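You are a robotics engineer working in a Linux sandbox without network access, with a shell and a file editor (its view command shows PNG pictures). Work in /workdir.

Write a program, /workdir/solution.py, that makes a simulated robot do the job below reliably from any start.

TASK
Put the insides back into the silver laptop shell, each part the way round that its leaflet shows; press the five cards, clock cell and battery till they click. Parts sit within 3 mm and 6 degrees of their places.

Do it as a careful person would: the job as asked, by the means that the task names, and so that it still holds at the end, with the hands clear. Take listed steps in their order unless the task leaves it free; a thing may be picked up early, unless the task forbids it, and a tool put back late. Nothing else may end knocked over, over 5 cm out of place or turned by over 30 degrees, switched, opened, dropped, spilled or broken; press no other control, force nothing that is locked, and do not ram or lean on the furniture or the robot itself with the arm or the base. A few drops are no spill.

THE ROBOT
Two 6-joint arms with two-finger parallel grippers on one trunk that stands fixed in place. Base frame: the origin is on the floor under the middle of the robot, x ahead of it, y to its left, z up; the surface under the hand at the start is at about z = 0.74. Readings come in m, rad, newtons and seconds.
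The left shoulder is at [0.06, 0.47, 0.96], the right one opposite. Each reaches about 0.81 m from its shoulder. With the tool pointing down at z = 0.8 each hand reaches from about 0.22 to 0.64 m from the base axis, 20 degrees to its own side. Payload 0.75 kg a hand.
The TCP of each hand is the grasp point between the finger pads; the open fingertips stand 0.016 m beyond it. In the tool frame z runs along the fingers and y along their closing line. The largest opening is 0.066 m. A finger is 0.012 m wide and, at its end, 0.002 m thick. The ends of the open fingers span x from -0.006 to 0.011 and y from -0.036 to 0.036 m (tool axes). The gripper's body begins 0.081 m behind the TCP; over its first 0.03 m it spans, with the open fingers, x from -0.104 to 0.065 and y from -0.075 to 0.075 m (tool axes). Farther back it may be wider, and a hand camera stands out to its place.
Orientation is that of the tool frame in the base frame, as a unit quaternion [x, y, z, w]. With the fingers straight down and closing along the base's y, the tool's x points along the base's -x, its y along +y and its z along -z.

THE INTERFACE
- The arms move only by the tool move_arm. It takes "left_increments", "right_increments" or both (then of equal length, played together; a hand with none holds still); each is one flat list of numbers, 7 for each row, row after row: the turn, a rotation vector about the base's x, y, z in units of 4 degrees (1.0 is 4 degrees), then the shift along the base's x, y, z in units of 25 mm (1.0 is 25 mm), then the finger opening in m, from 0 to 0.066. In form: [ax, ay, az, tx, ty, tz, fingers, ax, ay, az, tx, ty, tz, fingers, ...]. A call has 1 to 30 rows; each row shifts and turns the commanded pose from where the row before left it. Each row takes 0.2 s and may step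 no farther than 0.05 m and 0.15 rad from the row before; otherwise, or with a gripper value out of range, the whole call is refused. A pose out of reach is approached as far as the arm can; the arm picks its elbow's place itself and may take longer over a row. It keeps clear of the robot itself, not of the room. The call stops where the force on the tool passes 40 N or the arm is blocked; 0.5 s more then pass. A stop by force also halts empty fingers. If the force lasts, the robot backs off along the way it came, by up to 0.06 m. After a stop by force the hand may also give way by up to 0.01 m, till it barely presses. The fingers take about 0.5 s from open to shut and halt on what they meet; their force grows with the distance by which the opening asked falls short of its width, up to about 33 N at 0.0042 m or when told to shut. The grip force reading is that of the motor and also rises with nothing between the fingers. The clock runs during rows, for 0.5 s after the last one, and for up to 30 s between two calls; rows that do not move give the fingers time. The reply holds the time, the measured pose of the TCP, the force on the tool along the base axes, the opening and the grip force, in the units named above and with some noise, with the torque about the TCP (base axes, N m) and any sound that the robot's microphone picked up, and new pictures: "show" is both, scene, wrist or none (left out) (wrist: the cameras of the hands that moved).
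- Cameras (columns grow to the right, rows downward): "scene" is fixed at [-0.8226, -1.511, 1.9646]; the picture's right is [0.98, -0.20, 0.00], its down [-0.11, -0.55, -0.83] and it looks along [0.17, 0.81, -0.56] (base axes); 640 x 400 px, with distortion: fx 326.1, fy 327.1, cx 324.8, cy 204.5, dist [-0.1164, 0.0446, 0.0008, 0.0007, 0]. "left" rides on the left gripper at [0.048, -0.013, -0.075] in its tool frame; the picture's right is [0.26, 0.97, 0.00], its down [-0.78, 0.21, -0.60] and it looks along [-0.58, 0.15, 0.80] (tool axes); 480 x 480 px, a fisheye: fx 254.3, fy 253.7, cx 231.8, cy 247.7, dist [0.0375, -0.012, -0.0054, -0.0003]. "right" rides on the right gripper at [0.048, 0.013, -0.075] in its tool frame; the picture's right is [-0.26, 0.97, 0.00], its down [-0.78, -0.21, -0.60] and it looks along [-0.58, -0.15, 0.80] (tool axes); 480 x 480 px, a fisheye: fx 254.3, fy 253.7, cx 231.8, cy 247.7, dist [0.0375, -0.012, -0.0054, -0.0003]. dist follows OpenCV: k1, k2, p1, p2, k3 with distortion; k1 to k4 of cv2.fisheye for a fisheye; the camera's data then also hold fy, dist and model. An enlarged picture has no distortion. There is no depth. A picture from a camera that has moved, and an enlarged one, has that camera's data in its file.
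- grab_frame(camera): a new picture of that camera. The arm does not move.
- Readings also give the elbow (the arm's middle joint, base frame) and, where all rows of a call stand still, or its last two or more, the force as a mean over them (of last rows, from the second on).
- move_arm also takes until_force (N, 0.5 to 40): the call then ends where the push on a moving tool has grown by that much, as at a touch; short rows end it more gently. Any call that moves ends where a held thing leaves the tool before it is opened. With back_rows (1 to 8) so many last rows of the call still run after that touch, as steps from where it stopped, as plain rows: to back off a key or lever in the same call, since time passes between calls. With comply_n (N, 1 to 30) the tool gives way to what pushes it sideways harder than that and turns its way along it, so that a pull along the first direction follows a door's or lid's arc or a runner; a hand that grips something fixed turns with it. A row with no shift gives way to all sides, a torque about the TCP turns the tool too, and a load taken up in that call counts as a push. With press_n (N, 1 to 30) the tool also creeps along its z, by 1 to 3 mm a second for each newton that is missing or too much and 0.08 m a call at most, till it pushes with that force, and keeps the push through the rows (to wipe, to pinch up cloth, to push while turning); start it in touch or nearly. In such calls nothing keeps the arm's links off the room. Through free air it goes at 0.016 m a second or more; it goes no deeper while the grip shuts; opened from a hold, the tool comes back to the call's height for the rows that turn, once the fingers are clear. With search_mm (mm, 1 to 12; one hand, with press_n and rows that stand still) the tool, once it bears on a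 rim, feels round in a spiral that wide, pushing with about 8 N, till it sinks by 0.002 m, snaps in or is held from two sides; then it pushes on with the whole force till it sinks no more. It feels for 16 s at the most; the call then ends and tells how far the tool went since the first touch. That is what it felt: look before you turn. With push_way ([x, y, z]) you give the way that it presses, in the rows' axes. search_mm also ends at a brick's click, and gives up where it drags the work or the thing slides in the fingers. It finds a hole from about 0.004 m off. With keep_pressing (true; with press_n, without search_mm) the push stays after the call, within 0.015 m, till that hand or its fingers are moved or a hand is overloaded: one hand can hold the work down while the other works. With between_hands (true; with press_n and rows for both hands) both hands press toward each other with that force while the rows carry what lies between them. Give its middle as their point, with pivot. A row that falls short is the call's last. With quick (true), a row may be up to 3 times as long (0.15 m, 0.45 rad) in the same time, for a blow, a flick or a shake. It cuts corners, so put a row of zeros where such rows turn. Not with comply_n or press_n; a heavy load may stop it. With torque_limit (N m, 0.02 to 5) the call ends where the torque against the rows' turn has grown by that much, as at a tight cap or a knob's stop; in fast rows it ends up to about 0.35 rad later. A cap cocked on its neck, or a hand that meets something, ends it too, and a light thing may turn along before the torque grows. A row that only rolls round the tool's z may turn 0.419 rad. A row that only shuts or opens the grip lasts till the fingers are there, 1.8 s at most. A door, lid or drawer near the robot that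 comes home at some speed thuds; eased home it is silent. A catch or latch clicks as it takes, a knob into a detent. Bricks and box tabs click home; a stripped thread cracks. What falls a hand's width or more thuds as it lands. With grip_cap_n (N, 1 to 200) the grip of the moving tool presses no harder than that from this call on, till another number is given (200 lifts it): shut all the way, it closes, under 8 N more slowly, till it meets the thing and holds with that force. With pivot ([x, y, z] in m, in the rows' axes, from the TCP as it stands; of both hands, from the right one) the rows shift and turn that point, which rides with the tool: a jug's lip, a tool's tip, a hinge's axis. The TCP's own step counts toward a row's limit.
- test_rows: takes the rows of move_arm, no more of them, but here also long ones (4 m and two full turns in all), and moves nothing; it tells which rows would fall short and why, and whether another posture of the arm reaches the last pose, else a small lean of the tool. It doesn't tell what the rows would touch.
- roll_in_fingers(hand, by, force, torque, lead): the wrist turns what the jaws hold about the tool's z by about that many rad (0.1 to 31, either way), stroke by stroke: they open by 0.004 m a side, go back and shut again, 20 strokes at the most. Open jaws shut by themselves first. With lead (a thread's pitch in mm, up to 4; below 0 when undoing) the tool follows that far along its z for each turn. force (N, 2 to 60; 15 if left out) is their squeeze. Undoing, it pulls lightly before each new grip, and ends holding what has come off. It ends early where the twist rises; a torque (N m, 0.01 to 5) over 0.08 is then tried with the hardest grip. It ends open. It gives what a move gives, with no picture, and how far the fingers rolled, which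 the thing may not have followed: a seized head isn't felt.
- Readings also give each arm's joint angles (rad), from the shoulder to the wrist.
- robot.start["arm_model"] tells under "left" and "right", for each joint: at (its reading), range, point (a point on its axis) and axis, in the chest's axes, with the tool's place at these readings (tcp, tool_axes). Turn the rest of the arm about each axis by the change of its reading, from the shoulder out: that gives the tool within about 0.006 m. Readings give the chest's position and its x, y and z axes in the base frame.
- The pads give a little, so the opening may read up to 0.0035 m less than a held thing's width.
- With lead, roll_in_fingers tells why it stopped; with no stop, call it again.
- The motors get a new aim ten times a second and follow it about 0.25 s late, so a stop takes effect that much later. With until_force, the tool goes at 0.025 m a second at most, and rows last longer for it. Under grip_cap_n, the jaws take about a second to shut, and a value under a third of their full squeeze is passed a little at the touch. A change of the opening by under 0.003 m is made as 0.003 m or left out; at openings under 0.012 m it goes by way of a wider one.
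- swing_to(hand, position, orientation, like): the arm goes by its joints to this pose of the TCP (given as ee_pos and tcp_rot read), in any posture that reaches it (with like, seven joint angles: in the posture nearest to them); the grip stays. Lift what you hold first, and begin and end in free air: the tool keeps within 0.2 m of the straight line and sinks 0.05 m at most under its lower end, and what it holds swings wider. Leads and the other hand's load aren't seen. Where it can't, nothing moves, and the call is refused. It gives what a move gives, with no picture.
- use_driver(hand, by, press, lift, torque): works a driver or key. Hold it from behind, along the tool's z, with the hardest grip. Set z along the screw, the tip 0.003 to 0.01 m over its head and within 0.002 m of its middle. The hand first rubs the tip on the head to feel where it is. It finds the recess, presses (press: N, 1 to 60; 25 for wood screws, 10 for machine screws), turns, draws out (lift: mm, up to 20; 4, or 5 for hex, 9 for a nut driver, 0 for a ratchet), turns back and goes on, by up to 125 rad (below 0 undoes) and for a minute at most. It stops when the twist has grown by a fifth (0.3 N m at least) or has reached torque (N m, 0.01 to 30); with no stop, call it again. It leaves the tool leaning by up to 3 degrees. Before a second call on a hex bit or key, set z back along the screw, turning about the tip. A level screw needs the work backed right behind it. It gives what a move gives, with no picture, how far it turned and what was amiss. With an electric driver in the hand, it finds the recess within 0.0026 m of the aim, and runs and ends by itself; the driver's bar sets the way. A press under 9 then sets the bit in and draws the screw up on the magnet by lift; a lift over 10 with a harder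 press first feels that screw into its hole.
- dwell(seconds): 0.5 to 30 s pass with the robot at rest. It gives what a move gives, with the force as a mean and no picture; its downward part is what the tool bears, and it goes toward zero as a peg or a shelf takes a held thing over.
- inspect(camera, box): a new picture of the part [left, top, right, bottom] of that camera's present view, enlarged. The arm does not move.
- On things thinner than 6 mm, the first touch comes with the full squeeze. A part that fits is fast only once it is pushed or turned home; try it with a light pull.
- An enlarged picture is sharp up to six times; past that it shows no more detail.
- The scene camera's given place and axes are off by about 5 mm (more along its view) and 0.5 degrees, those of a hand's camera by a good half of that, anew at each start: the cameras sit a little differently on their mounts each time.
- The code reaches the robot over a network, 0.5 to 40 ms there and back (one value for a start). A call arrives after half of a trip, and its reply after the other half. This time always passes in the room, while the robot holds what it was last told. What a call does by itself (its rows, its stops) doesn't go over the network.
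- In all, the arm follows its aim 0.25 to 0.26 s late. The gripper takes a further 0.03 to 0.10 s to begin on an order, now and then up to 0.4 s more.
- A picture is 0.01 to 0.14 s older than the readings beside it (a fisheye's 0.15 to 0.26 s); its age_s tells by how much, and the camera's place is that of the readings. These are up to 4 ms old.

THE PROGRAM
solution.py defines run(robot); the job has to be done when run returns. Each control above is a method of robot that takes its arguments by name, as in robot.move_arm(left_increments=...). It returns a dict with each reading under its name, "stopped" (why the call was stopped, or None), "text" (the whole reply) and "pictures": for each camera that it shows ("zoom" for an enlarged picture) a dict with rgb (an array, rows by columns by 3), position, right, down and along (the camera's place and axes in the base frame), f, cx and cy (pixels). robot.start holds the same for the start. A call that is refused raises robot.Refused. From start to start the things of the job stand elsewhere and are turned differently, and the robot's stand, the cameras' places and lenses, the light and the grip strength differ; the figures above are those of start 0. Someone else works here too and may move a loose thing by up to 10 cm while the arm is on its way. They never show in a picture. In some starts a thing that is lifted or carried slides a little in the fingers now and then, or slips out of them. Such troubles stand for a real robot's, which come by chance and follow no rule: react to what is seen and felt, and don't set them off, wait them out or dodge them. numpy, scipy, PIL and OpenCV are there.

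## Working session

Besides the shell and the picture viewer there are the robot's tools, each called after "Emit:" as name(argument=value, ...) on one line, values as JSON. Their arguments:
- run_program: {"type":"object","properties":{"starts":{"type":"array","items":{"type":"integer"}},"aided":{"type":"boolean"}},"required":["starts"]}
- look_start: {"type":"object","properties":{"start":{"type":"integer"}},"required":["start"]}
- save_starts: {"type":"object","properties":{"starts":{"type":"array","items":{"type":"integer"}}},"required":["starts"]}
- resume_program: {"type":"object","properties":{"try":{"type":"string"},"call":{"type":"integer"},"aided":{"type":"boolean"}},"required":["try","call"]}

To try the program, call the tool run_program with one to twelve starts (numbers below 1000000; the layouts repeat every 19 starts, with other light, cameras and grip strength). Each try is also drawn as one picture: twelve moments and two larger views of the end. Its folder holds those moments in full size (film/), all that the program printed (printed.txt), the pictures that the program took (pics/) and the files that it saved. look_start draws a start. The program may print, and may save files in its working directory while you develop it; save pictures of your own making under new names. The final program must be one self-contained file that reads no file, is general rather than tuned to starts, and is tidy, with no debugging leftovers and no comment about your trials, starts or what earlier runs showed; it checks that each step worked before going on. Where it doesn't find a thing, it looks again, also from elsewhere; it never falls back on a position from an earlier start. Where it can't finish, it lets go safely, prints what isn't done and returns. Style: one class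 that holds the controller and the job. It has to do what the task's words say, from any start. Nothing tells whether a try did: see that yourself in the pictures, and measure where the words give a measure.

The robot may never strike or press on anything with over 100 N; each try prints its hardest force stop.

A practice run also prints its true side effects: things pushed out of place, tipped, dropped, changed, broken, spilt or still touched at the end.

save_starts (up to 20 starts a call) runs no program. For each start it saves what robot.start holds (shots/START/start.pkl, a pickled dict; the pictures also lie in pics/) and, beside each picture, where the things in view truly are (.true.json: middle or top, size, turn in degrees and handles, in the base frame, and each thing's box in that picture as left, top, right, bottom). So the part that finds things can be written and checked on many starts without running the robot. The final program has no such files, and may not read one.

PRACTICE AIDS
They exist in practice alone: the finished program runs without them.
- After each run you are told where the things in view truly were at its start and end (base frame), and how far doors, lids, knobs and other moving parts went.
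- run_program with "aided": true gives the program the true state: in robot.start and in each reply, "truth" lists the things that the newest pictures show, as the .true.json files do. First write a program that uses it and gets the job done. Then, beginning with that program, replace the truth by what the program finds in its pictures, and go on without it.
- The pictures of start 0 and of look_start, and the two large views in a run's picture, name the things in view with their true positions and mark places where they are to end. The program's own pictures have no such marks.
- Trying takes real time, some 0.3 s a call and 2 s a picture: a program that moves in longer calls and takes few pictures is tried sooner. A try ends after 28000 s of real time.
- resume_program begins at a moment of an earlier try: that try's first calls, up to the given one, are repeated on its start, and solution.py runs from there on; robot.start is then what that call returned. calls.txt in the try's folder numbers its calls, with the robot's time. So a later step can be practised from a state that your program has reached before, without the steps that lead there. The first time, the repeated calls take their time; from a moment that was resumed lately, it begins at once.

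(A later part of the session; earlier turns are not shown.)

```bash
cd /workdir && cat src/c_vision.py src/m_motion.py
```

```text
# Seeing. A view is an undistorted picture with its camera's pose; its fourth channel tells what is not hidden.

def project(view, points):
    local = apply(inverse(view.camera), points)
    return local[..., :2] / np.maximum(local[..., 2:], 1e-4) * view.focal + view.centre


def sample(image, pixels):
    pixels = np.clip(pixels, -9, 9999).astype(np.float32)
    return cv2.remap(image, pixels[..., 0], pixels[..., 1], cv2.INTER_LINEAR)


def tones(rgb):
    return np.log(np.asarray(rgb, np.float32) + 14)


def level(solid, z):
    return np.c_[solid.outline, np.full(len(solid.outline), z)]


def corners(solids):
    return np.vstack([level(solid, z) for solid in solids for z in (solid.low, solid.high)])


def daylight(image, before):
    """How far the tones of the mat lie from its own colour; `before` where too little of it shows."""
    red, green, blue = np.moveaxis(image[::3, ::3, :3], 2, 0)
    mat = (blue - red > .25) & (green - red > .12) & (green > 4.3)
    return np.median(image[::3, ::3, :3][mat], 0) - tones(COLOURS['mat']) if mat.mean() > .15 else before


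def make_view(picture, camera, light):
    image = np.dstack([tones(picture['rgb']), np.ones(picture['rgb'].shape[:2], np.float32)])
    return SimpleNamespace(image=image, camera=camera, focal=picture['f'], centre=np.array([picture['cx'], picture['cy']]),
                           light=daylight(image, light))


def hide(view, bodies):
    """The view with convex bodies, given by their corners, marked as hiding what lies behind them."""
    mask = np.ones(view.image.shape[:2], np.uint8)
    for body in bodies:
        outline = np.clip(project(view, body), -2e4, 2e4).astype(np.int32)
        cv2.fillConvexPoly(mask, cv2.convexHull(outline), 0)
    image = view.image.copy()
    image[..., 3] *= mask
    return SimpleNamespace(**{**vars(view), 'image': image})


def cast(eye, points):
    """Where the rays from the eye through the points meet the plane z = 0."""
    return eye[:2] + (points[..., :2] - eye[:2]) * eye[2] / np.maximum(eye[2] - points[..., 2:], 1e-3)


def paint(solids, eye, origin, size, step):
    """The face seen at each cell of the plane z = 0: 2 i + 1 on top of solid i, 2 i + 2 on its side, else 0."""
    faces = np.zeros(np.ceil(size[::-1] / step).astype(int) + 1, np.int16)
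    levels = sorted({z for solid in solids for z in (solid.low, solid.high)})

    def fill(points, face):
        outline = np.rint((cast(eye, points) - origin) / step * 8).astype(np.int32)
        cv2.fillConvexPoly(faces, cv2.convexHull(outline), face, shift=3)

    for below, above in zip(levels[:1] + levels, levels):
        for index, solid in enumerate(solids):
            if solid.low <= below < above <= solid.high:
                fill(np.vstack([level(solid, below), level(solid, above)]), 2 * index + 2)
        for index, solid in enumerate(solids):
            if solid.high == above:
                fill(level(solid, above), 2 * index + 1)
    return faces


def edges(solids):
    """Start, end and solid of all level edges, and whether each is an upper one."""
    rings = [(index, level(solid, z), z == solid.high) for index, solid in enumerate(solids) for z in dict.fromkeys((solid.high, solid.low))]
    return (np.vstack([ring for _, ring, _ in rings]), np.vstack([np.roll(ring, -1, 0) for _, ring, _ in rings]),
            np.concatenate([[index] * len(ring) for index, ring, _ in rings]),
            np.concatenate([[upper] * len(ring) for _, ring, upper in rings]))


PROFILE = 4


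def match_edges(solids, place, view, step, reach):
    """For points on the visible edges: how well the picture agrees at each shift across the edge, in steps."""
    start, end, owner, upper = edges(solids)
    length = norm(end - start)
    ends = np.cumsum(length)
    at = np.arange(step, ends[-1], np.clip(ends[-1] / 1200, 2 * step, 7 * step))
    edge = np.searchsorted(ends, at)
    share = 1 - (ends[edge] - at) / length[edge]
    points = start[edge] + (end - start)[edge] * share[:, None]
    normals = np.cross(unit(end - start), UP)[edge]
    eye = apply(inverse(place), view.camera[:3, 3])
    keep = sample(view.image[..., 3], project(view, apply(place, points))[None])[0] > .99
    keep &= (upper[edge] | (((eye - points) * normals).sum(1) > 0)) & (norm(eye - points) < 2.5 * (eye[2] - points[:, 2]))
    if keep.sum() < 8:
        return None
    edge, share, points, normals = edge[keep], share[keep], points[keep], normals[keep]
    spots = cast(eye, points)
    origin = spots.min(0) - (PROFILE + 3) * step
    faces = paint(solids, eye, origin, np.ptp(spots, axis=0) + (2 * PROFILE + 6) * step, step / 3)
    fine = np.arange(-3 * PROFILE - 3, 3 * PROFILE + 4)
    cells = np.rint((spots - origin)[:, None] * 3 / step + fine[:, None] * normals[:, None, :2]).astype(int)
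    faces = faces[cells[..., 1], cells[..., 0]]
    keep = (faces[:, 3 * PROFILE + 1] - 1) // 2 == owner[edge]
    if keep.sum() < 8:
        return None
    edge, share, points, normals, spots, faces = (values[keep] for values in (edge, share, points, normals, spots, faces))

    pixel = np.median(norm(eye - points)) / view.focal
    image = cv2.GaussianBlur(view.image, (0, 0), max(.5, .7 * step / pixel))
    shifts = np.arange(-reach - PROFILE, reach + PROFILE + 1)
    line = np.c_[spots, np.zeros(len(spots))][:, None] + shifts[:, None] * normals[:, None] * step
    real = np.mean([sample(image, project(view, apply(place, line + np.cross(normals, UP)[:, None] * step * side)))
                    for side in (-1, 0, 1)], 0)
    palette = tones([(0, 0, 0)] + [np.multiply(COLOURS[solid.colour], shade) for solid in solids for shade in (1, .45)])
    drawn = palette[faces]
    tops = faces[:, 3:-3:3] % 2 == 1
    drawn += np.median((real[:, reach:-reach, :3] - drawn[:, 3:-3:3])[tops], 0) if tops.any() else 0
    drawn[faces == 0] = np.broadcast_to(real[:, -3:, :3].mean(1)[:, None], drawn.shape)[faces == 0]
    drawn = gaussian_filter1d(drawn, 2.6, axis=1)[:, 3:-3:3]

    taper = np.hanning(2 * PROFILE + 2)[1:-1]
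    expected = np.diff(drawn, axis=1)
    found = sliding_window_view(np.diff(real[..., :3], axis=1), 2 * PROFILE, axis=1)
    contrast = np.einsum('ntc,ntc,t->n', expected, expected, taper)[:, None]
    energy = np.einsum('nkct,nkct,t->nk', found, found, taper)
    scores = np.einsum('ntc,nkct,t->nk', expected, found, taper) / np.sqrt((contrast + 1e-6) * (energy + .03 * contrast + 4e-4))
    clear = sliding_window_view(real[..., 3], 2 * PROFILE + 1, axis=1)[..., 1:-1].min(2) > .95
    keep = clear[:, reach] & (contrast[:, 0] > .012)
    depth = eye[2] - points[:, 2:]
    pull = (normals + UP * ((points - eye) * normals).sum(1)[:, None] / depth) * eye[2] / depth / step
    return SimpleNamespace(scores=(scores * clear)[keep], rows=np.c_[pull, np.cross(points, pull)][keep], owner=owner[edge][keep],
                           edge=edge[keep], share=share[keep], points=points[keep]) if keep.sum() >= 8 else None


def pick_peaks(scores, expected, spread):
    """The best shift near the expected one in each row of scores, and its score."""
    reach, rows = scores.shape[1] // 2, np.arange(len(scores))
    before, middle, after = scores[:, :-2], scores[:, 1:-1], scores[:, 2:]
    shifts = np.arange(1 - reach, reach) + np.clip((after - before) / np.maximum(4 * middle - 2 * before - 2 * after, 1e-6), -.5, .5)
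    peaks = np.where((middle >= before) & (middle > after), np.maximum(middle, 0), 0)
    best = np.argmax(peaks ** 3 / (1 + ((shifts - expected[:, None]) / spread) ** 2), 1)
    return shifts[rows, best], peaks[rows, best]


def best_slide(scores, rows, doubt):
    """The shift and turn in the plane, out of a lattice of them, that brings the most edges into agreement."""
    reach = scores.shape[1] // 2
    span = np.minimum(reach / np.maximum(np.percentile(np.abs(rows), 90, axis=0), 1e-9), 2.5 * doubt)
    lattice = np.mgrid[-1:1:13j, -1:1:13j, 0:1, 0:1, 0:1, -1:1:9j].reshape(6, -1).T * span
    shifts = np.clip(np.rint(lattice @ rows.T).astype(int), -reach - 1, reach + 1)
    gains = np.pad(np.maximum(scores, 0) ** 3, ((0, 0), (1, 1)))
    return lattice[np.argmax(gains[np.arange(len(rows)), shifts + reach + 1].sum(1) - np.square(lattice / doubt).sum(1) / 2)]


def fit(solids, guess, views, doubt, error=4 * MM):
    """Fits a shape's pose to its edges in the views. `doubt` is the guess's spread along and about its own axes."""
    finest = max(.2 * MM, min(1.25 * apply(inverse(guess), view.camera[:3, 3])[2] / view.focal for view in views))
    coarsest = max(error / 8, finest)
    steps = np.geomspace(coarsest, finest, int(np.log(coarsest / finest) / np.log(2.2) + 1.9))
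    place, prior = guess, np.diag(1 / np.square(doubt))
    for stage, step in enumerate([coarsest, *steps[1:], finest]):
        matches = [match for view in views for match in [match_edges(solids, place, view, step, 6 if stage else 10)] if match]
        if not matches:
            return SimpleNamespace(pose=guess, quality=0, count=0, information=np.zeros((6, 6)))
        scores, rows, owner = (np.concatenate([getattr(match, key) for match in matches]) for key in ('scores', 'rows', 'owner'))
        back = difference(inverse(place) @ guess, np.eye(4))
        change = np.zeros(6) if stage else best_slide(scores, rows, np.array(doubt))
        for spread in (3, 3, 2, 2, 1.5, 1, .8, .8):
            shifts, peaks = pick_peaks(scores, rows @ change, spread)
            weights = np.clip(2 * peaks - .7, 0, 1) / (1 + ((shifts - rows @ change) / spread) ** 2) ** 2 / (2 + len(rows) / 100)
            information = rows.T * weights @ rows
            change = np.linalg.solve(information + prior, rows.T * weights @ shifts + prior @ back)
        place = place @ nudged(np.eye(4), change)
    agrees = (peaks > .55) & (np.abs(shifts - rows @ change) < 1.8)
    weights = 1 / np.sqrt(np.bincount(owner)[owner] + 4)
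    return SimpleNamespace(pose=place, quality=agrees @ weights / weights.sum(), count=agrees.sum(), information=information)


SHINY = ('silver', 'steel', 'metal', 'chrome', 'brass', 'black', 'soot')
HUES = np.float32([[1 / 3, 1, 0], [1 / 3, -1, -1], [1 / 3, 0, 1]])


def survey(view, centre, half, step):
    """The view on a level square round a point: how much each cell is like each colour, the light taken from the mat."""
    line = np.arange(-half, half, step)
    image = cv2.GaussianBlur(view.image, (0, 0), max(.3, .4 * step * view.focal / norm(view.camera[:3, 3] - centre)))
    image = sample(image, project(view, centre + np.dstack([*np.meshgrid(line, line), np.zeros((len(line), len(line)))])))
    seen = image[..., 3] > .99
    features = (image[..., :3] - view.light) @ HUES
    likeness = {}
    for name, colour in COLOURS.items():
        hue = tones(colour) @ HUES
        apart = (features - hue) / np.float32([.3 if name in SHINY else .22, *(.06 + .12 * norm(hue[1:])) * np.array([1, 1.3])])
        likeness[name] = seen / (1 + np.square(apart).sum(2) / 5) ** 2
    likeness[''] = np.maximum(likeness['mat'], likeness['pink'])
    return SimpleNamespace(likeness=likeness, seen=seen, origin=centre - (half, half, 0), step=step)


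@cache
def stencils(kind, step):
    """For each turn of a shape and each of its colours: plus where the colour should be, minus round about."""
    solids = SHAPES[kind]
    radius = norm(corners(solids)[:, :2]).max()
    cells = 2 * int(radius / step + 4.5) + 1
    middle = (4 * cells - 1) / 2
    faces = paint(solids, UP * 99, np.full(2, -middle * step / 4), np.full(2, cells * step), step / 4)[:4 * cells, :4 * cells]
    names = np.array([''] + [solid.colour for solid in solids for _ in SIDES])[faces]
    around = cv2.dilate(np.uint8(faces > 0), np.ones((25, 25))) > 0
    areas = {name: around & (names == name) for name in sorted(set(names.flat)) if (names == name).sum() > 16 * 14}
    shares = np.sqrt([area.sum() for area in areas.values()])
    weights = np.dstack([area / area.sum() - .7 * (around & ~area) / (around & ~area).sum() for area in areas.values()])
    weights = 16 * weights.astype(np.float32)
    yaws = np.linspace(0, 360, 4 * int(radius / step * .7 + 1), endpoint=False) if kind != 'cell' else [0.]
    turned = [cv2.warpAffine(weights, cv2.getRotationMatrix2D((middle, middle), -yaw, 1), weights.shape[:2]) for yaw in yaws]
    turned = [cv2.split(cv2.resize(stencil, (cells, cells), interpolation=cv2.INTER_AREA)) for stencil in turned]
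    return list(areas), shares / shares.sum(), np.radians(yaws), turned


def search(kind, plan, count=2):
    """The places in a survey that look most like a kind of thing, as (score, x, y, yaw)."""
    radius = norm(corners(SHAPES[kind])[:, :2]).max()
    shrink = max(1, int(np.sqrt(radius * .7 * MM) / 2.2 / plan.step + .5))
    step = plan.step * shrink
    names, shares, yaws, turned = stencils(kind, round(step, 5))
    size = len(plan.likeness['']) // shrink
    layers = [np.pad(cv2.resize(plan.likeness[name][:size * shrink, :size * shrink], (size, size), interpolation=cv2.INTER_AREA),
                     len(turned[0][0]) // 2) for name in names]
    scores = np.array([sum(share * np.log(.08 + np.maximum(cv2.matchTemplate(layer, stencil, cv2.TM_CCORR), 0))
                           for layer, stencil, share in zip(layers, stencil_set, shares)) for stencil_set in turned])
    best, found = np.exp(scores.max(0)), []
    for _ in range(count):
        row, column = np.unravel_index(best.argmax(), best.shape)
        found.append((best[row, column], *(plan.origin[:2] + np.array([column, row]) * step + (step - plan.step) / 2),
                      yaws[scores[:, row, column].argmax()]))
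        cv2.circle(best, (int(column), int(row)), int(radius / step * .7), -1, -1)
    return found


WIDEST = .066
TABLE = .74
TIP = pose((.003, 0, .0165))
LENS = {'left': np.array([.045, -.013, -.0915]), 'right': np.array([.045, .013, -.0915])}
LANDMARKS = MM * np.array([(-115, 80, 8), (110, 85, 8), (-115, -25, 8), (135, -90, 8), (55, -80, 8), (45, 45, 8), (-80, -95, 8)])
POSTURES = (0, 5), (0, -20), (0, 42), (70, 18), (140, -8), (-70, 30), (-140, -8), (0, 30), (35, 42)
ERROR_SPREAD = np.r_[np.tile([.02, .01, .01, .04, .04, .04, .003, .003, .003, .006, .006, .006], 2), .1, .1, .001, .0002, .0002, .2]
SWEEP = (.29, .13), (.48, .11), (.67, .11), (.67, .32), (.48, .32), (.29, .32), (.29, .53), (.48, .53), (.67, .53)
PARKED = {hand: pose((.3, SHOULDER[hand][1], .93), tool_axes(0)) for hand in HANDS}


class Setback(Exception):
    """A step that did not work out."""


class LaptopAssembler:
    def __init__(self, robot):
        self.robot = robot
        self.reading = robot.start
        self.offsets = {hand: np.zeros(6) for hand in HANDS}
        self.mount = {hand: np.eye(4) for hand in HANDS}
        self.optics = {hand: (picture['f'], (picture['cx'], picture['cy']), self.lens(hand, picture))
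                       for hand in HANDS for picture in [robot.start['pictures'][hand]]}
        self.table = TABLE
        self.shell = SimpleNamespace(kind='shell', solids=SHAPES['shell'], pose=None)
        self.parts = []
        for kind, base, x, y, z, yaw in STEPS:
            base = next(thing for thing in (self.shell, *self.parts) if thing.kind == base)
            self.parts.append(SimpleNamespace(kind=kind, solids=SHAPES[kind], pose=None, base=base, clicked=False,
                                              home=flat(x * MM, y * MM, z * MM, yaw * DEG)))
        self.clutter = []
        self.mat = None
        self.clicks = 0
        self.held = {hand: None for hand in HANDS}
        self.light = {hand: 0 for hand in HANDS}
        self.blur = {hand: 5 * MM for hand in HANDS}
        self.opening = {hand: WIDEST for hand in HANDS}
        self.aim = {hand: self.joints(hand) + slack(hand, self.joints(hand))[0] for hand in HANDS}

    # Moving. All poses are those of the point between the fingertips.

    def joints(self, hand):
        rough = np.array(self.reading[hand + '_joint angles'])[[0, 1, 3, 4, 5, 6]] * MIRROR[hand]
        tool = pose(self.reading[hand + '_ee_pos'], Rotation.from_quat(self.reading[hand + '_tcp_rot']).as_matrix())
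        fine = backward(hand, tool, rough)
        return fine if np.abs(fine - rough).max() < .03 else rough

    def tip(self, hand):
        return forward(hand, self.joints(hand) + self.offsets[hand])[0] @ TIP

    def solve(self, hand, tip, near=None):
        return backward(hand, tip @ inverse(TIP), near) - self.offsets[hand]

    def force(self, hand):
        return np.array(self.reading[hand + '_ft_force'])

    def line(self, hand, goals, pace, start=None, near=None):
        """Joint angles along straight lines through the goals, one set for each row."""
        start, path = (self.tip(hand), [self.joints(hand)]) if start is None else (start, [near])
        for goal in goals:
            step = difference(goal, start)
            count = int(max(norm(step[:3]) / pace, norm(step[3:]) / min(.11, 10 * pace))) + 1
            for share in np.arange(1, count + 1) / count:
                path.append(self.solve(hand, nudged(start, step * share), path[-1]))
                if np.isnan(path[-1]).any():
                    raise Setback('out of reach')
            start = goal
        return path[1:]

    def play(self, hand, path, push=None, opening=None, wait=0, free=True, **options):
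        """Follows joint angles, aiming ahead by the joints' sag and friction and by the force to push with."""
        if opening is not None:
            self.opening[hand] = float(np.clip(opening, 0, WIDEST))
        start = before = self.joints(hand)
        sense, aims = np.zeros(6), []
        for q, force in zip(path, np.broadcast_to(np.zeros(3) if push is None else push, (len(path), 3))):
            sense = np.clip(sense + (q - before) / .0007, -1, 1)
            sag, band = slack(hand, q)
            aims.append(q + sag + band * sense + force @ forward(hand, q)[1][:3] / STIFFNESS)
            before = q
        stopped = self.send(hand, aims + [aims[-1] if aims else self.aim[hand]] * wait, options)
        q = self.joints(hand)
        sag, band = slack(hand, q)
        if free and not stopped:
            slid = (q - start) * sense > .0015
            lead = self.aim[hand] - q - sag
            self.aim[hand] = self.aim[hand] + .7 * (np.where(slid, band * sense, np.clip(lead, -band, band)) - lead)
        return stopped

    def send(self, hand, aims, options):
        rows, before = [], forward(hand, self.aim[hand])[0]
        for aim in aims:
            after = forward(hand, aim)[0]
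            step = difference(after, before)
            count = int(max(norm(step[:3]) / .048, norm(step[3:]) / .145)) + 1
            rows += [[*step[3:] / count / (4 * DEG), *step[:3] / count / .025, self.opening[hand]]] * count
            before = after
        for first in range(0, len(rows), 30):
            increments = [float(value) for row in rows[first:first + 30] for value in row]
            self.reading = self.robot.move_arm(**{hand + '_increments': increments}, **options)
            self.clicks += 'click' in self.reading['text']
            if self.reading['stopped']:
                self.aim[hand] = self.joints(hand)
                return self.reading['stopped']
        self.aim[hand] = aims[-1]

    def move(self, hand, *goals, pace=.02, **options):
        return self.play(hand, self.line(hand, goals, pace), **options)

    def steering(self, hand, goal):
        """What the held part, or else the fingertips, lack to a goal in x, y, z and turn, and the joint steps for each of these.
        The wrist, which has the least friction, does the sideways part."""
        place = self.tip(hand) @ self.held[hand].place if self.held[hand] else self.tip(hand)
        tool, jacobian = forward(hand, self.joints(hand) + self.offsets[hand])
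        jacobian[:3] += np.cross(jacobian[3:].T, (place - tool)[:3, 3]).T
        steps, rows = np.c_[np.linalg.solve(jacobian, np.r_[UP, 0, 0, 0]), np.eye(6)[:, 3:]], [0, 1, 2, 5]
        return difference(goal, place)[rows], steps @ np.linalg.inv((jacobian @ steps)[rows])

    def lower(self, hand, goal, stop, pace=1.3 * MM, lag=0.):
        """Lets the hand down, in line with a goal, to a height over it or until something bears it.
        Gives the height reached and how far the aim has gone beyond."""
        miss, steps = self.steering(hand, goal)
        for _ in range(25):
            sink, before = min(pace, -miss[2] - stop), miss[2]
            if sink < .4 * MM or lag > 1.9 * MM:
                break
            self.send(hand, [self.aim[hand] + steps @ (miss * (.6, .6, 0, .6) - (0, 0, sink, 0))], {})
            miss, steps = self.steering(hand, goal)
            lag = max(0, lag + sink + before - miss[2])
        return -miss[2], lag

    def hop(self, hand, goal, shift, lag):
        """Lifts the hand off what bears it and sets it down again a little aside."""
        steps = self.steering(hand, goal)[1]
        rest = self.aim[hand] + steps[:, 2] * (lag - 1.6 * MM)
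        rise = steps[:, 2] * 4 * MM + 2 * slack(hand, self.joints(hand))[1] * np.clip(steps[:, 2] * 3, -1, 1)
        aside, swing = steps @ shift, np.array([0, 0, 0, .004, 0, .01])
        self.send(hand, [rest + rise, rest + rise + aside + swing, rest + rise + aside + swing, rest + rise / 2 + aside, rest + aside], {})

    def allowed(self, hand, tips, margin=.02):
        """Whether the arm reaches poses with its gripper clear of the table and of the robot's own stand."""
        body = apply(tips, BODY[[0, 8, 60, 68, 1, 9, 61, 69]])
        return ((body[..., 2].min(-1) > self.table + .028) & (tips[..., 0, 3] > .175)
                & np.all((body[..., 0] > .16) | (body[..., 2] > .93), -1) & (leeway(self.solve(hand, tips)) > margin))

    def raised(self, hand, tip, height):
        """A pose with the hand and its load above a height, drawn in as far as the arm's reach needs."""
        hold = self.held[hand]
        lowest = np.vstack([*fingers(tip, self.opening[hand]), *([apply(tip @ hold.place, corners(hold.part.solids))] if hold else [])])
        inward = unit((SHOULDER[hand] - tip[:3, 3]) * (1, 1, 0))
        for back in np.arange(0, .15, .005):
            goal = shifted(tip, UP * max(0, height - lowest[:, 2].min()) + inward * back)
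            if leeway(self.solve(hand, goal)) > -.01:
                return goal
        return tip

    def arc(self, hand, start, goal, first, height):
        """Joint angles along a straight line above a height, with the wrist turning the way that its joints allow."""
        last = self.solve(hand, goal)
        if np.isnan(last).any():
            raise Setback('out of reach')
        count = int(max(norm(goal[:3, 3] - start[:3, 3]) / .035, np.abs(last - first).max() / .12)) + 1
        path = []
        for share in np.arange(1, count + 1) / count:
            q = first + share * (last - first)
            axes = forward(hand, q + self.offsets[hand])[0][:3, :3]
            straight = self.solve(hand, self.raised(hand, pose(start[:3, 3] + share * (goal - start)[:3, 3], axes), height), q)
            path.append(straight if leeway(straight) > -.01 else q)
        return path

    def travel(self, hand, goal, **options):
        """Takes a hand to a pose, above everything on the table and with the other hand out of the way."""
        other = HANDS[hand == 'left']
        if norm(self.tip(other)[:2, 3] - goal[:2, 3]) < .36 and norm(self.tip(other)[:3, 3] - PARKED[other][:3, 3]) > .05:
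            self.travel(other, PARKED[other])
        start = self.tip(hand)
        step = difference(goal, start)
        if norm(step[:2]) < .012 and norm(step[3:]) < .15:
            return self.move(hand, goal, **options)
        height = self.table + .075
        if self.held[hand]:
            route = np.linspace(start[:2, 3], goal[:2, 3], 20)
            reach = .12 + norm(corners(self.held[hand].part.solids)).max()
            if all(thing.kind != 'hinge' or norm(route - thing.pose[:2, 3]).min() > reach for thing in self.things()):
                height = self.table + .042
        first, last = (self.raised(hand, tip, height) for tip in (start, goal))
        path = self.line(hand, [first], .015) if first[2, 3] > start[2, 3] else []
        path += self.arc(hand, first, last, path[-1] if path else self.joints(hand), height)
        path += self.line(hand, [goal], .015, last, path[-1]) if last[2, 3] > goal[2, 3] else []
        if self.play(hand, path, **options):
            raise Setback('the %s arm was stopped on its way' % hand)
```

```bash
cd /workdir && cat src/n_look.py src/o_find.py src/p_plan.py
```

```text
    # Looking.

    def lens(self, hand, picture):
        """The pose of a picture's camera relative to the fingertips, before calibration."""
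        axes = np.transpose([picture['right'], picture['down'], picture['along']])
        return pose(LENS[hand], forward(hand, self.joints(hand))[0][:3, :3].T @ axes)

    def snapshot(self, hand, point, size):
        """An enlarged view round a point from where the hand is now."""
        (focal, centre, lens), tip = self.optics[hand], self.tip(hand)
        ray = apply(inverse(tip @ self.mount[hand] @ lens), point)
        half = np.clip(focal * np.arctan(size / 2 / norm(ray)), 45, 200)
        middle = centre + unit(ray[:2]) * focal * np.arctan2(norm(ray[:2]), ray[2])
        middle = np.clip(middle, half, 480 - half)
        picture = self.robot.inspect(camera=hand, box=[int(edge) for edge in (*(middle - half), *(middle + half))])['pictures']['zoom']
        joints, given = self.joints(hand), self.lens(hand, picture)
        view = make_view(picture, tip @ self.mount[hand] @ given, self.light[hand])
        view.hand, view.joints, view.given, view.point, self.light[hand] = hand, joints, given, point, view.light
        return hide(view, fingers(tip, self.reading[hand + '_finger_gap'], self.blur[hand]))

    def look(self, point, size, hands=HANDS, distance=.12, wish=None, tilt=.15):
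        """Moves a hand's camera over a point and takes a view. `wish` is a heading, from straight out, and a lean."""
        options = []
        for hand in hands:
            outward = np.arctan2(*(point - SHOULDER[hand])[1::-1])
            wished = tool_axes(outward + wish[0] * DEG, wish[1] * DEG) if wish else None
            for heading in outward + np.radians([0, 35, -35, 70, -70, 105, -105, 140, -140]):
                for lean in np.radians([-20, -8, 5, 18, 30, 42]):
                    axes = tool_axes(heading, lean)
                    ray = axes @ (-np.sin(tilt), 0, np.cos(tilt))
                    tip = point - axes @ LENS[hand] - ray * max(distance, size * .9)
                    tip = pose(tip + ray / ray[2] * max(0, self.table + .058 - tip[2]), axes)
                    if self.allowed(hand, tip, .05):
                        travel = norm(self.solve(hand, tip) - self.joints(hand))
                        options.append((norm(turn_vector(axes @ wished.T)) if wish else np.arccos(-ray[2]) + .1 * travel, hand, tip))
        if not options:
            raise Setback('no place to look from')
        _, hand, tip = min(options, key=lambda option: option[0])
        self.travel(hand, tip, wait=1, opening=WIDEST)
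        return self.snapshot(hand, point, size)

    def find_shell(self, hand):
        """A first view of the whole shell, and the shell's pose in it."""
        for x, y in ((.39, .04), (.45, -.1), (.45, .18), (.3, 0)):
            point = np.array([x, y, self.table + .006])
            view = self.look(point, .42, [hand], tilt=.1)
            fits = [fit(SHAPES['shell'], flat(x, y, self.table, yaw + half), [view], [.02] * 3 + [.06] * 3, .025)
                    for _, x, y, yaw in search('shell', survey(view, point, .33, .003), 3) for half in (0, np.pi)]
            best = max(fits, key=lambda found: found.quality * found.count)
            if best.quality > .65 and best.count > 120:
                return view, best
        raise Setback('the shell was not found')

    def calibrate(self):
        """Finds the shell, the joints' offsets and the cameras' mounts from views of the shell in many postures."""
        sightings, errors = [], np.zeros(30)
        for hand in HANDS:
            sightings.append(self.find_shell(hand))
            origin = self.shell.pose if hand != HANDS[0] else flat(*sightings[0][1].pose[:2, 3], TABLE, yaw_of(sightings[0][1].pose))
            errors = self.adjust(sightings, errors * (np.arange(30) < 24), origin)
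            marks = apply(self.shell.pose, LANDMARKS)
            marks = marks[np.argsort(norm(marks - SHOULDER[hand]))]
            for mark, wish in zip(marks[[1, 0, 2, 3, 0, 1, 0, 4, 2]], POSTURES):
                view = self.look(mark, .16, [hand], wish=wish)
                found = fit(SHAPES['shell'], self.shell.pose, [view], [.005] * 3 + [.02] * 3, 3 * MM + 2.5 * self.blur[hand])
                if found.quality > .65 and found.count > 80:
                    sightings.append((view, found))
                    errors = self.adjust(sightings, errors, origin)
                    self.blur[hand] = max(.5 * MM, .65 * self.blur[hand])
            if self.blur[hand] > .6 * MM:
                raise Setback('the %s arm could not be calibrated' % hand)

    def adjust(self, sightings, errors, origin):
        """Solves for both arms' joint offsets and camera mounts and for the shell's shift from `origin`."""
        measured = []
        for view, found in sightings:
            camera = inverse(found.pose) @ view.camera
            focus = pose(camera[:3, 3] - camera[:3, 2] * camera[2, 3] / camera[2, 2])
            lever = np.eye(6)
            lever[:3, 3:] = np.cross(focus[:3, 3], np.eye(3))
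            spread = lever @ np.linalg.inv(found.information + np.eye(6)) @ lever.T + np.diag([.3 * MM] * 3 + [.0015] * 3) ** 2
            measured.append((view, inverse(camera) @ focus, inverse(focus), np.linalg.inv(np.linalg.cholesky(spread))))

        def unpack(values, hand):
            first, place = 12 * HANDS.index(hand), pose(LENS[hand])
            return values[first:first + 6], nudged(place, values[first + 6:first + 12]) @ inverse(place)

        def misses(values):
            arms, shell = {hand: unpack(values, hand) for hand in HANDS}, inverse(nudged(origin, values[24:]))
            return np.concatenate([values / ERROR_SPREAD] + [
                weight @ difference(back @ shell @ forward(view.hand, view.joints + arms[view.hand][0])[0] @ TIP
                                    @ arms[view.hand][1] @ view.given @ focus, np.eye(4))
                for view, focus, back, weight in measured])

        errors = least_squares(misses, errors, loss='soft_l1', f_scale=2, x_scale=.001, ftol=1e-4).x
        for hand in HANDS:
            self.offsets[hand], self.mount[hand] = unpack(errors, hand)
        self.shell.pose = nudged(origin, errors[24:])
        self.table = self.shell.pose[2, 3]
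        return errors

    # Finding the parts.

    def things(self, *without):
        """Everything that is known to lie on the table."""
        without = [*without, *(hold.part for hold in self.held.values() if hold)]
        return [thing for thing in (self.shell, *self.parts, *self.clutter)
                if thing.pose is not None and all(thing is not other for other in without)]

    def masked(self, views, part):
        """The views without what stands in front of a part."""
        low = corners(part.solids)[:, 2].min() + (part.pose[2, 3] if part.pose is not None else self.table)
        over = [thing for thing in self.things(part) if thing.kind in PINCHES and thing.pose[2, 3] > low + MM
                or thing.kind == 'hinge']
        bodies = [apply(thing.pose, corners([solid])) for thing in over for solid in thing.solids]
        return [hide(view, [body for body in bodies if apply(inverse(view.camera), body)[:, 2].min() > .01]) for view in views]

    def recognise(self, kind, guess, views, error):
        """The best fit of a kind of part near a guess, whichever way round it lies."""
        tilt = .1 if kind == 'pipe' else .03
        doubt = [error, error, .004, tilt, tilt, .1 if kind != 'cell' else .001]
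        length, width, _ = np.ptp(corners(SHAPES[kind]), axis=0)
        turns = 1 if kind in EQUAL_TURNS else 4 if abs(length - width) < .0045 else 2
        return max((fit(SHAPES[kind], guess @ flat(0, 0, 0, 2 * np.pi * k / turns), views, doubt, error) for k in range(turns)),
                   key=lambda found: found.quality)

    def spot(self, part, views):
        """Seeks a part in wide views, passing over the places where other parts are known to be."""
        candidates = [(*candidate, view) for view in views for candidate in search(part.kind, view.plan)]
        others = [other for other in self.things(part) if other.kind == part.kind or other.kind in THIN and part.kind in THIN]
        tried, best = [other.pose[:2, 3] for other in others], None
        for score, x, y, yaw, view in sorted(candidates, key=lambda candidate: -candidate[0]):
            if score < .33 or best and score < best.score or len(tried) > len(others) + 5:
                break
            if any(norm(spot - (x, y)) < .02 for spot in tried) or cv2.pointPolygonTest(self.mat, (x, y), True) < -.06:
                continue
            tried.append(np.array([x, y]))
            point, eye = np.array([x, y, view.point[2]]), view.camera[:3, 3]
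            near = sorted((other for other in views if np.abs(project(other, point) - 240).max() < 220),
                          key=lambda other: unit(point - other.camera[:3, 3])[2])[:3]
            under = self.surface(point, part)
            for z in (under, self.table + PEDESTAL) if part.kind in THIN and under > self.table else (under,):
                middle = eye + (point - eye) * (eye[2] - z - part.solids[0].high) / (eye[2] - point[2])
                found = self.recognise(part.kind, flat(*middle[:2], z, yaw), near, .005)
                found.score = score * min(1, found.quality / .75)
                if found.quality > .45 and (not best or (found.score, found.quality) > (best.score, best.quality)):
                    best = found
        if best and best.score > (.5 if part.kind == 'cell' else .36):
            part.pose = best.pose
            return True
        return False

    def surface(self, point, *without):
        """The height of whatever lies under a point."""
        heights = self.table + np.arange(0, .03, .001)
        free = clearance(np.array([[(*point[:2], z)] for z in heights]), self.things(*without)) > 0
        return heights[np.argmax(free)]

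    def overview(self, x, y):
        view = self.look(np.array([x, y, self.table + .008]), .38, [HANDS[int(y < 0)]], distance=.3, tilt=0)
        view.plan = survey(view, view.point, .19, .001)
        return view

    def sweep(self):
        """Looks over the whole table and finds the parts that are not in their places."""
        views = [self.overview(x, y * side) for side in SIDES for x, y in SWEEP]
        self.chart(views)
        loose = [part for part in self.parts if not self.seated(part)]
        for part in loose:
            part.pose = None
        for part in sorted(loose, key=lambda part: -norm(corners(part.solids)).max()):
            self.spot(part, views)

    def chart(self, views):
        """Finds the mat, the pink pads and the leaflet."""
        step, origin = .004, np.array([.1, -.8])
        shares, total = np.zeros((2, 400, 400)), np.full((400, 400), 1e-9)
        for view in views:
            plan = survey(view, np.array([.9, 0, self.table]), .8, step)
            ground = np.dstack([*np.meshgrid(*(origin[:, None] + np.arange(400) * step)), np.full((400, 400), self.table)])
            weight = plan.seen * unit(ground - view.camera[:3, 3])[..., 2] ** 16
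            shares += weight * [plan.likeness['mat'], plan.likeness['pink']]
            total += weight

        def patches(mask, size):
            mask = cv2.morphologyEx(np.uint8(mask), cv2.MORPH_OPEN, np.ones((size, size)))
            outlines = cv2.findContours(mask, cv2.RETR_EXTERNAL, cv2.CHAIN_APPROX_SIMPLE)[0]
            return [origin + outline[:, 0] * step for outline in outlines if cv2.contourArea(outline) > 200]

        def thing(kind, outline, slabs):
            outline = cv2.convexHull(np.float32(outline))[:, 0] / MM
            solids = join(prism(outline + (back, 0), 0, high, 'white') for back, high in slabs)
            return SimpleNamespace(kind=kind, solids=solids, pose=flat(0, 0, self.table))

        mat, pink = shares / total > .35
        self.mat = cv2.convexHull(np.float32(np.vstack(patches(mat, 7))))
        inside = cv2.fillConvexPoly(np.zeros((400, 400), np.uint8), np.int32((self.mat - origin) / step), 1) > 0
        pink = cv2.morphologyEx(np.uint8(pink & inside), cv2.MORPH_CLOSE, np.ones((5, 5))) > 0
        self.clutter = [thing('pad', cv2.boxPoints(cv2.minAreaRect(np.float32(outline))), [(0, 5.5)]) for outline in patches(pink, 3)]
        self.clutter += [thing('leaflet', outline, [(.3 * high - 12, high) for high in range(40, 360, 40)])
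                         for outline in patches(inside & ~mat & ~pink & (total > 1e-6), 17) if outline[:, 0].min() > .6]

    def seated(self, part, play=0.):
        """Whether a part, as last seen, is in its place."""
        if part.pose is None or part.base.pose is None or part.base is not self.shell and not self.seated(part.base, play):
            return False
        miss = inverse(part.base.pose @ part.home) @ part.pose
        askew = min(abs(wrap(yaw_of(miss) - yaw * DEG)) for yaw in EQUAL_TURNS.get(part.kind, [0])) if part.kind != 'cell' else 0
        height = apply(miss, level(part.solids[0], 0))[:, 2].max()
        return norm(miss[:2, 3]) < 2 * MM + play and askew < 4 * DEG + 20 * play and height < 1.6 * MM + 2 * play

    # Planning.

    def strain(self, hand, tips):
        """How awkward poses are for an arm and for its camera; infinite where it cannot take them."""
        above = flat(0, 0, .03) @ tips
        spare = np.minimum(leeway(self.solve(hand, tips)), leeway(self.solve(hand, above)) + .05)
        slant = np.arccos(tips[..., 2, :3] @ unit(LENS[hand]))
        cost = .08 / np.maximum(spare, .01) + np.square(np.maximum(0, slant / DEG - 40) / 15)
        return np.where((spare > .05) & self.allowed(hand, tips), cost, np.inf)

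    def crowding(self, part, place, options):
        """The cost of each grip on a part at a place, from the room that the fingers have there."""
        room = clearance(apply(place, options.points), self.things(part))
        return np.where(room > .1 * MM, .8 * MM / (np.maximum(room, 0) + .5 * MM), np.inf)

    def strains(self, places, options):
        """The strain by place, hand and grip."""
        return np.stack([self.strain(hand, places[..., None, :, :] @ options.tips) for hand in HANDS], -2)

    def efforts(self, part, place, options):
        return self.strains(place, options) + self.crowding(part, place, options)

    def free_places(self, part):
        """Poses where a part could be put down for a while, on the mat or on the shell's floor."""
        places = []
        for x in np.arange(.23, .68, .03):
            for y in np.arange(-.35, .45, .03):
                aside = np.abs(apply(inverse(self.shell.pose), (x, y, self.table))[:2]) - (.185, .1225)
                if cv2.pointPolygonTest(self.mat, (x, y), True) > .045:
                    places += [flat(x, y, self.table + (.004 if aside.max() < -.02 else 0), yaw) for yaw in np.arange(12) * 30 * DEG]
        places = np.array(places)
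        points = apply(places, footprint(part.solids, max(.008, norm(corners(part.solids)).max() / 5))) * (1, 1, 0)
        floor = SimpleNamespace(solids=self.shell.solids[1:], pose=self.shell.pose)
        free = clearance(points + UP * (self.table - .01), [floor, *self.things(part, self.shell)]) > .007
        free &= (places[:, 2, 3] > self.table) | (clearance(points + UP * (self.table - .01), [self.shell]) > .007)
        return places[free]

    def route(self, part, options, taking, direct=True):
        """The cheapest next leg of a part's way: a hand, a grip, and the place to put it down at (None for its own)."""
        homes = [part.home @ flat(0, 0, 0, yaw * DEG) for yaw in EQUAL_TURNS.get(part.kind, [0])]
        costs = taking + np.array([self.efforts(part, part.base.pose @ home, options) for home in homes]) + (0 if direct else np.inf)
        turned, hand, grip = np.unravel_index(costs.argmin(), costs.shape)
        best = SimpleNamespace(cost=costs.min(), hand=HANDS[hand], grip=grip, relay=None, home=homes[turned])
        detour = 6 if part.kind in THIN else 3
        if best.cost > detour + 2 and np.isfinite(taking).any():
            later = grips(part.kind)
            giving = np.min([self.efforts(part, part.base.pose @ home, later) for home in homes], 0) + later.costs
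            places = self.free_places(part)
            hopes = np.concatenate([(self.strains(some, options) + taking).min((1, 2)) + (self.strains(some, later) + giving).min((1, 2))
                                    for some in np.array_split(places, len(places) // 40 + 1)])
            for place in places[np.argsort(hopes)[:20]]:
                costs = taking + self.efforts(part, place, options)
                cost = costs.min() + (self.efforts(part, place, later) + giving).min() + detour
                if cost < best.cost:
                    hand, grip = np.unravel_index(costs.argmin(), costs.shape)
                    best = SimpleNamespace(cost=cost, hand=HANDS[hand], grip=grip, relay=place)
        best.tip, best.width = options.tips[best.grip], options.widths[best.grip]
        return best

    def plan(self, part):
        """How to take a part and where to; a part that cannot be pinched squarely is first fetched with a skew grip."""
        for askew in ((0,), (-28, -14, 14, 28)):
            options = grips(part.kind, askew)
            taking = self.efforts(part, part.pose, options) + options.costs
            keep = np.flatnonzero(np.isfinite(taking).any(0))
            if len(keep):
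                options = SimpleNamespace(**{key: values[keep] for key, values in vars(options).items()})
                leg = self.route(part, options, taking[:, keep], 0 in askew)
                if np.isfinite(leg.cost):
                    return leg
        raise Setback('no way to take it and to put it in its place')
```

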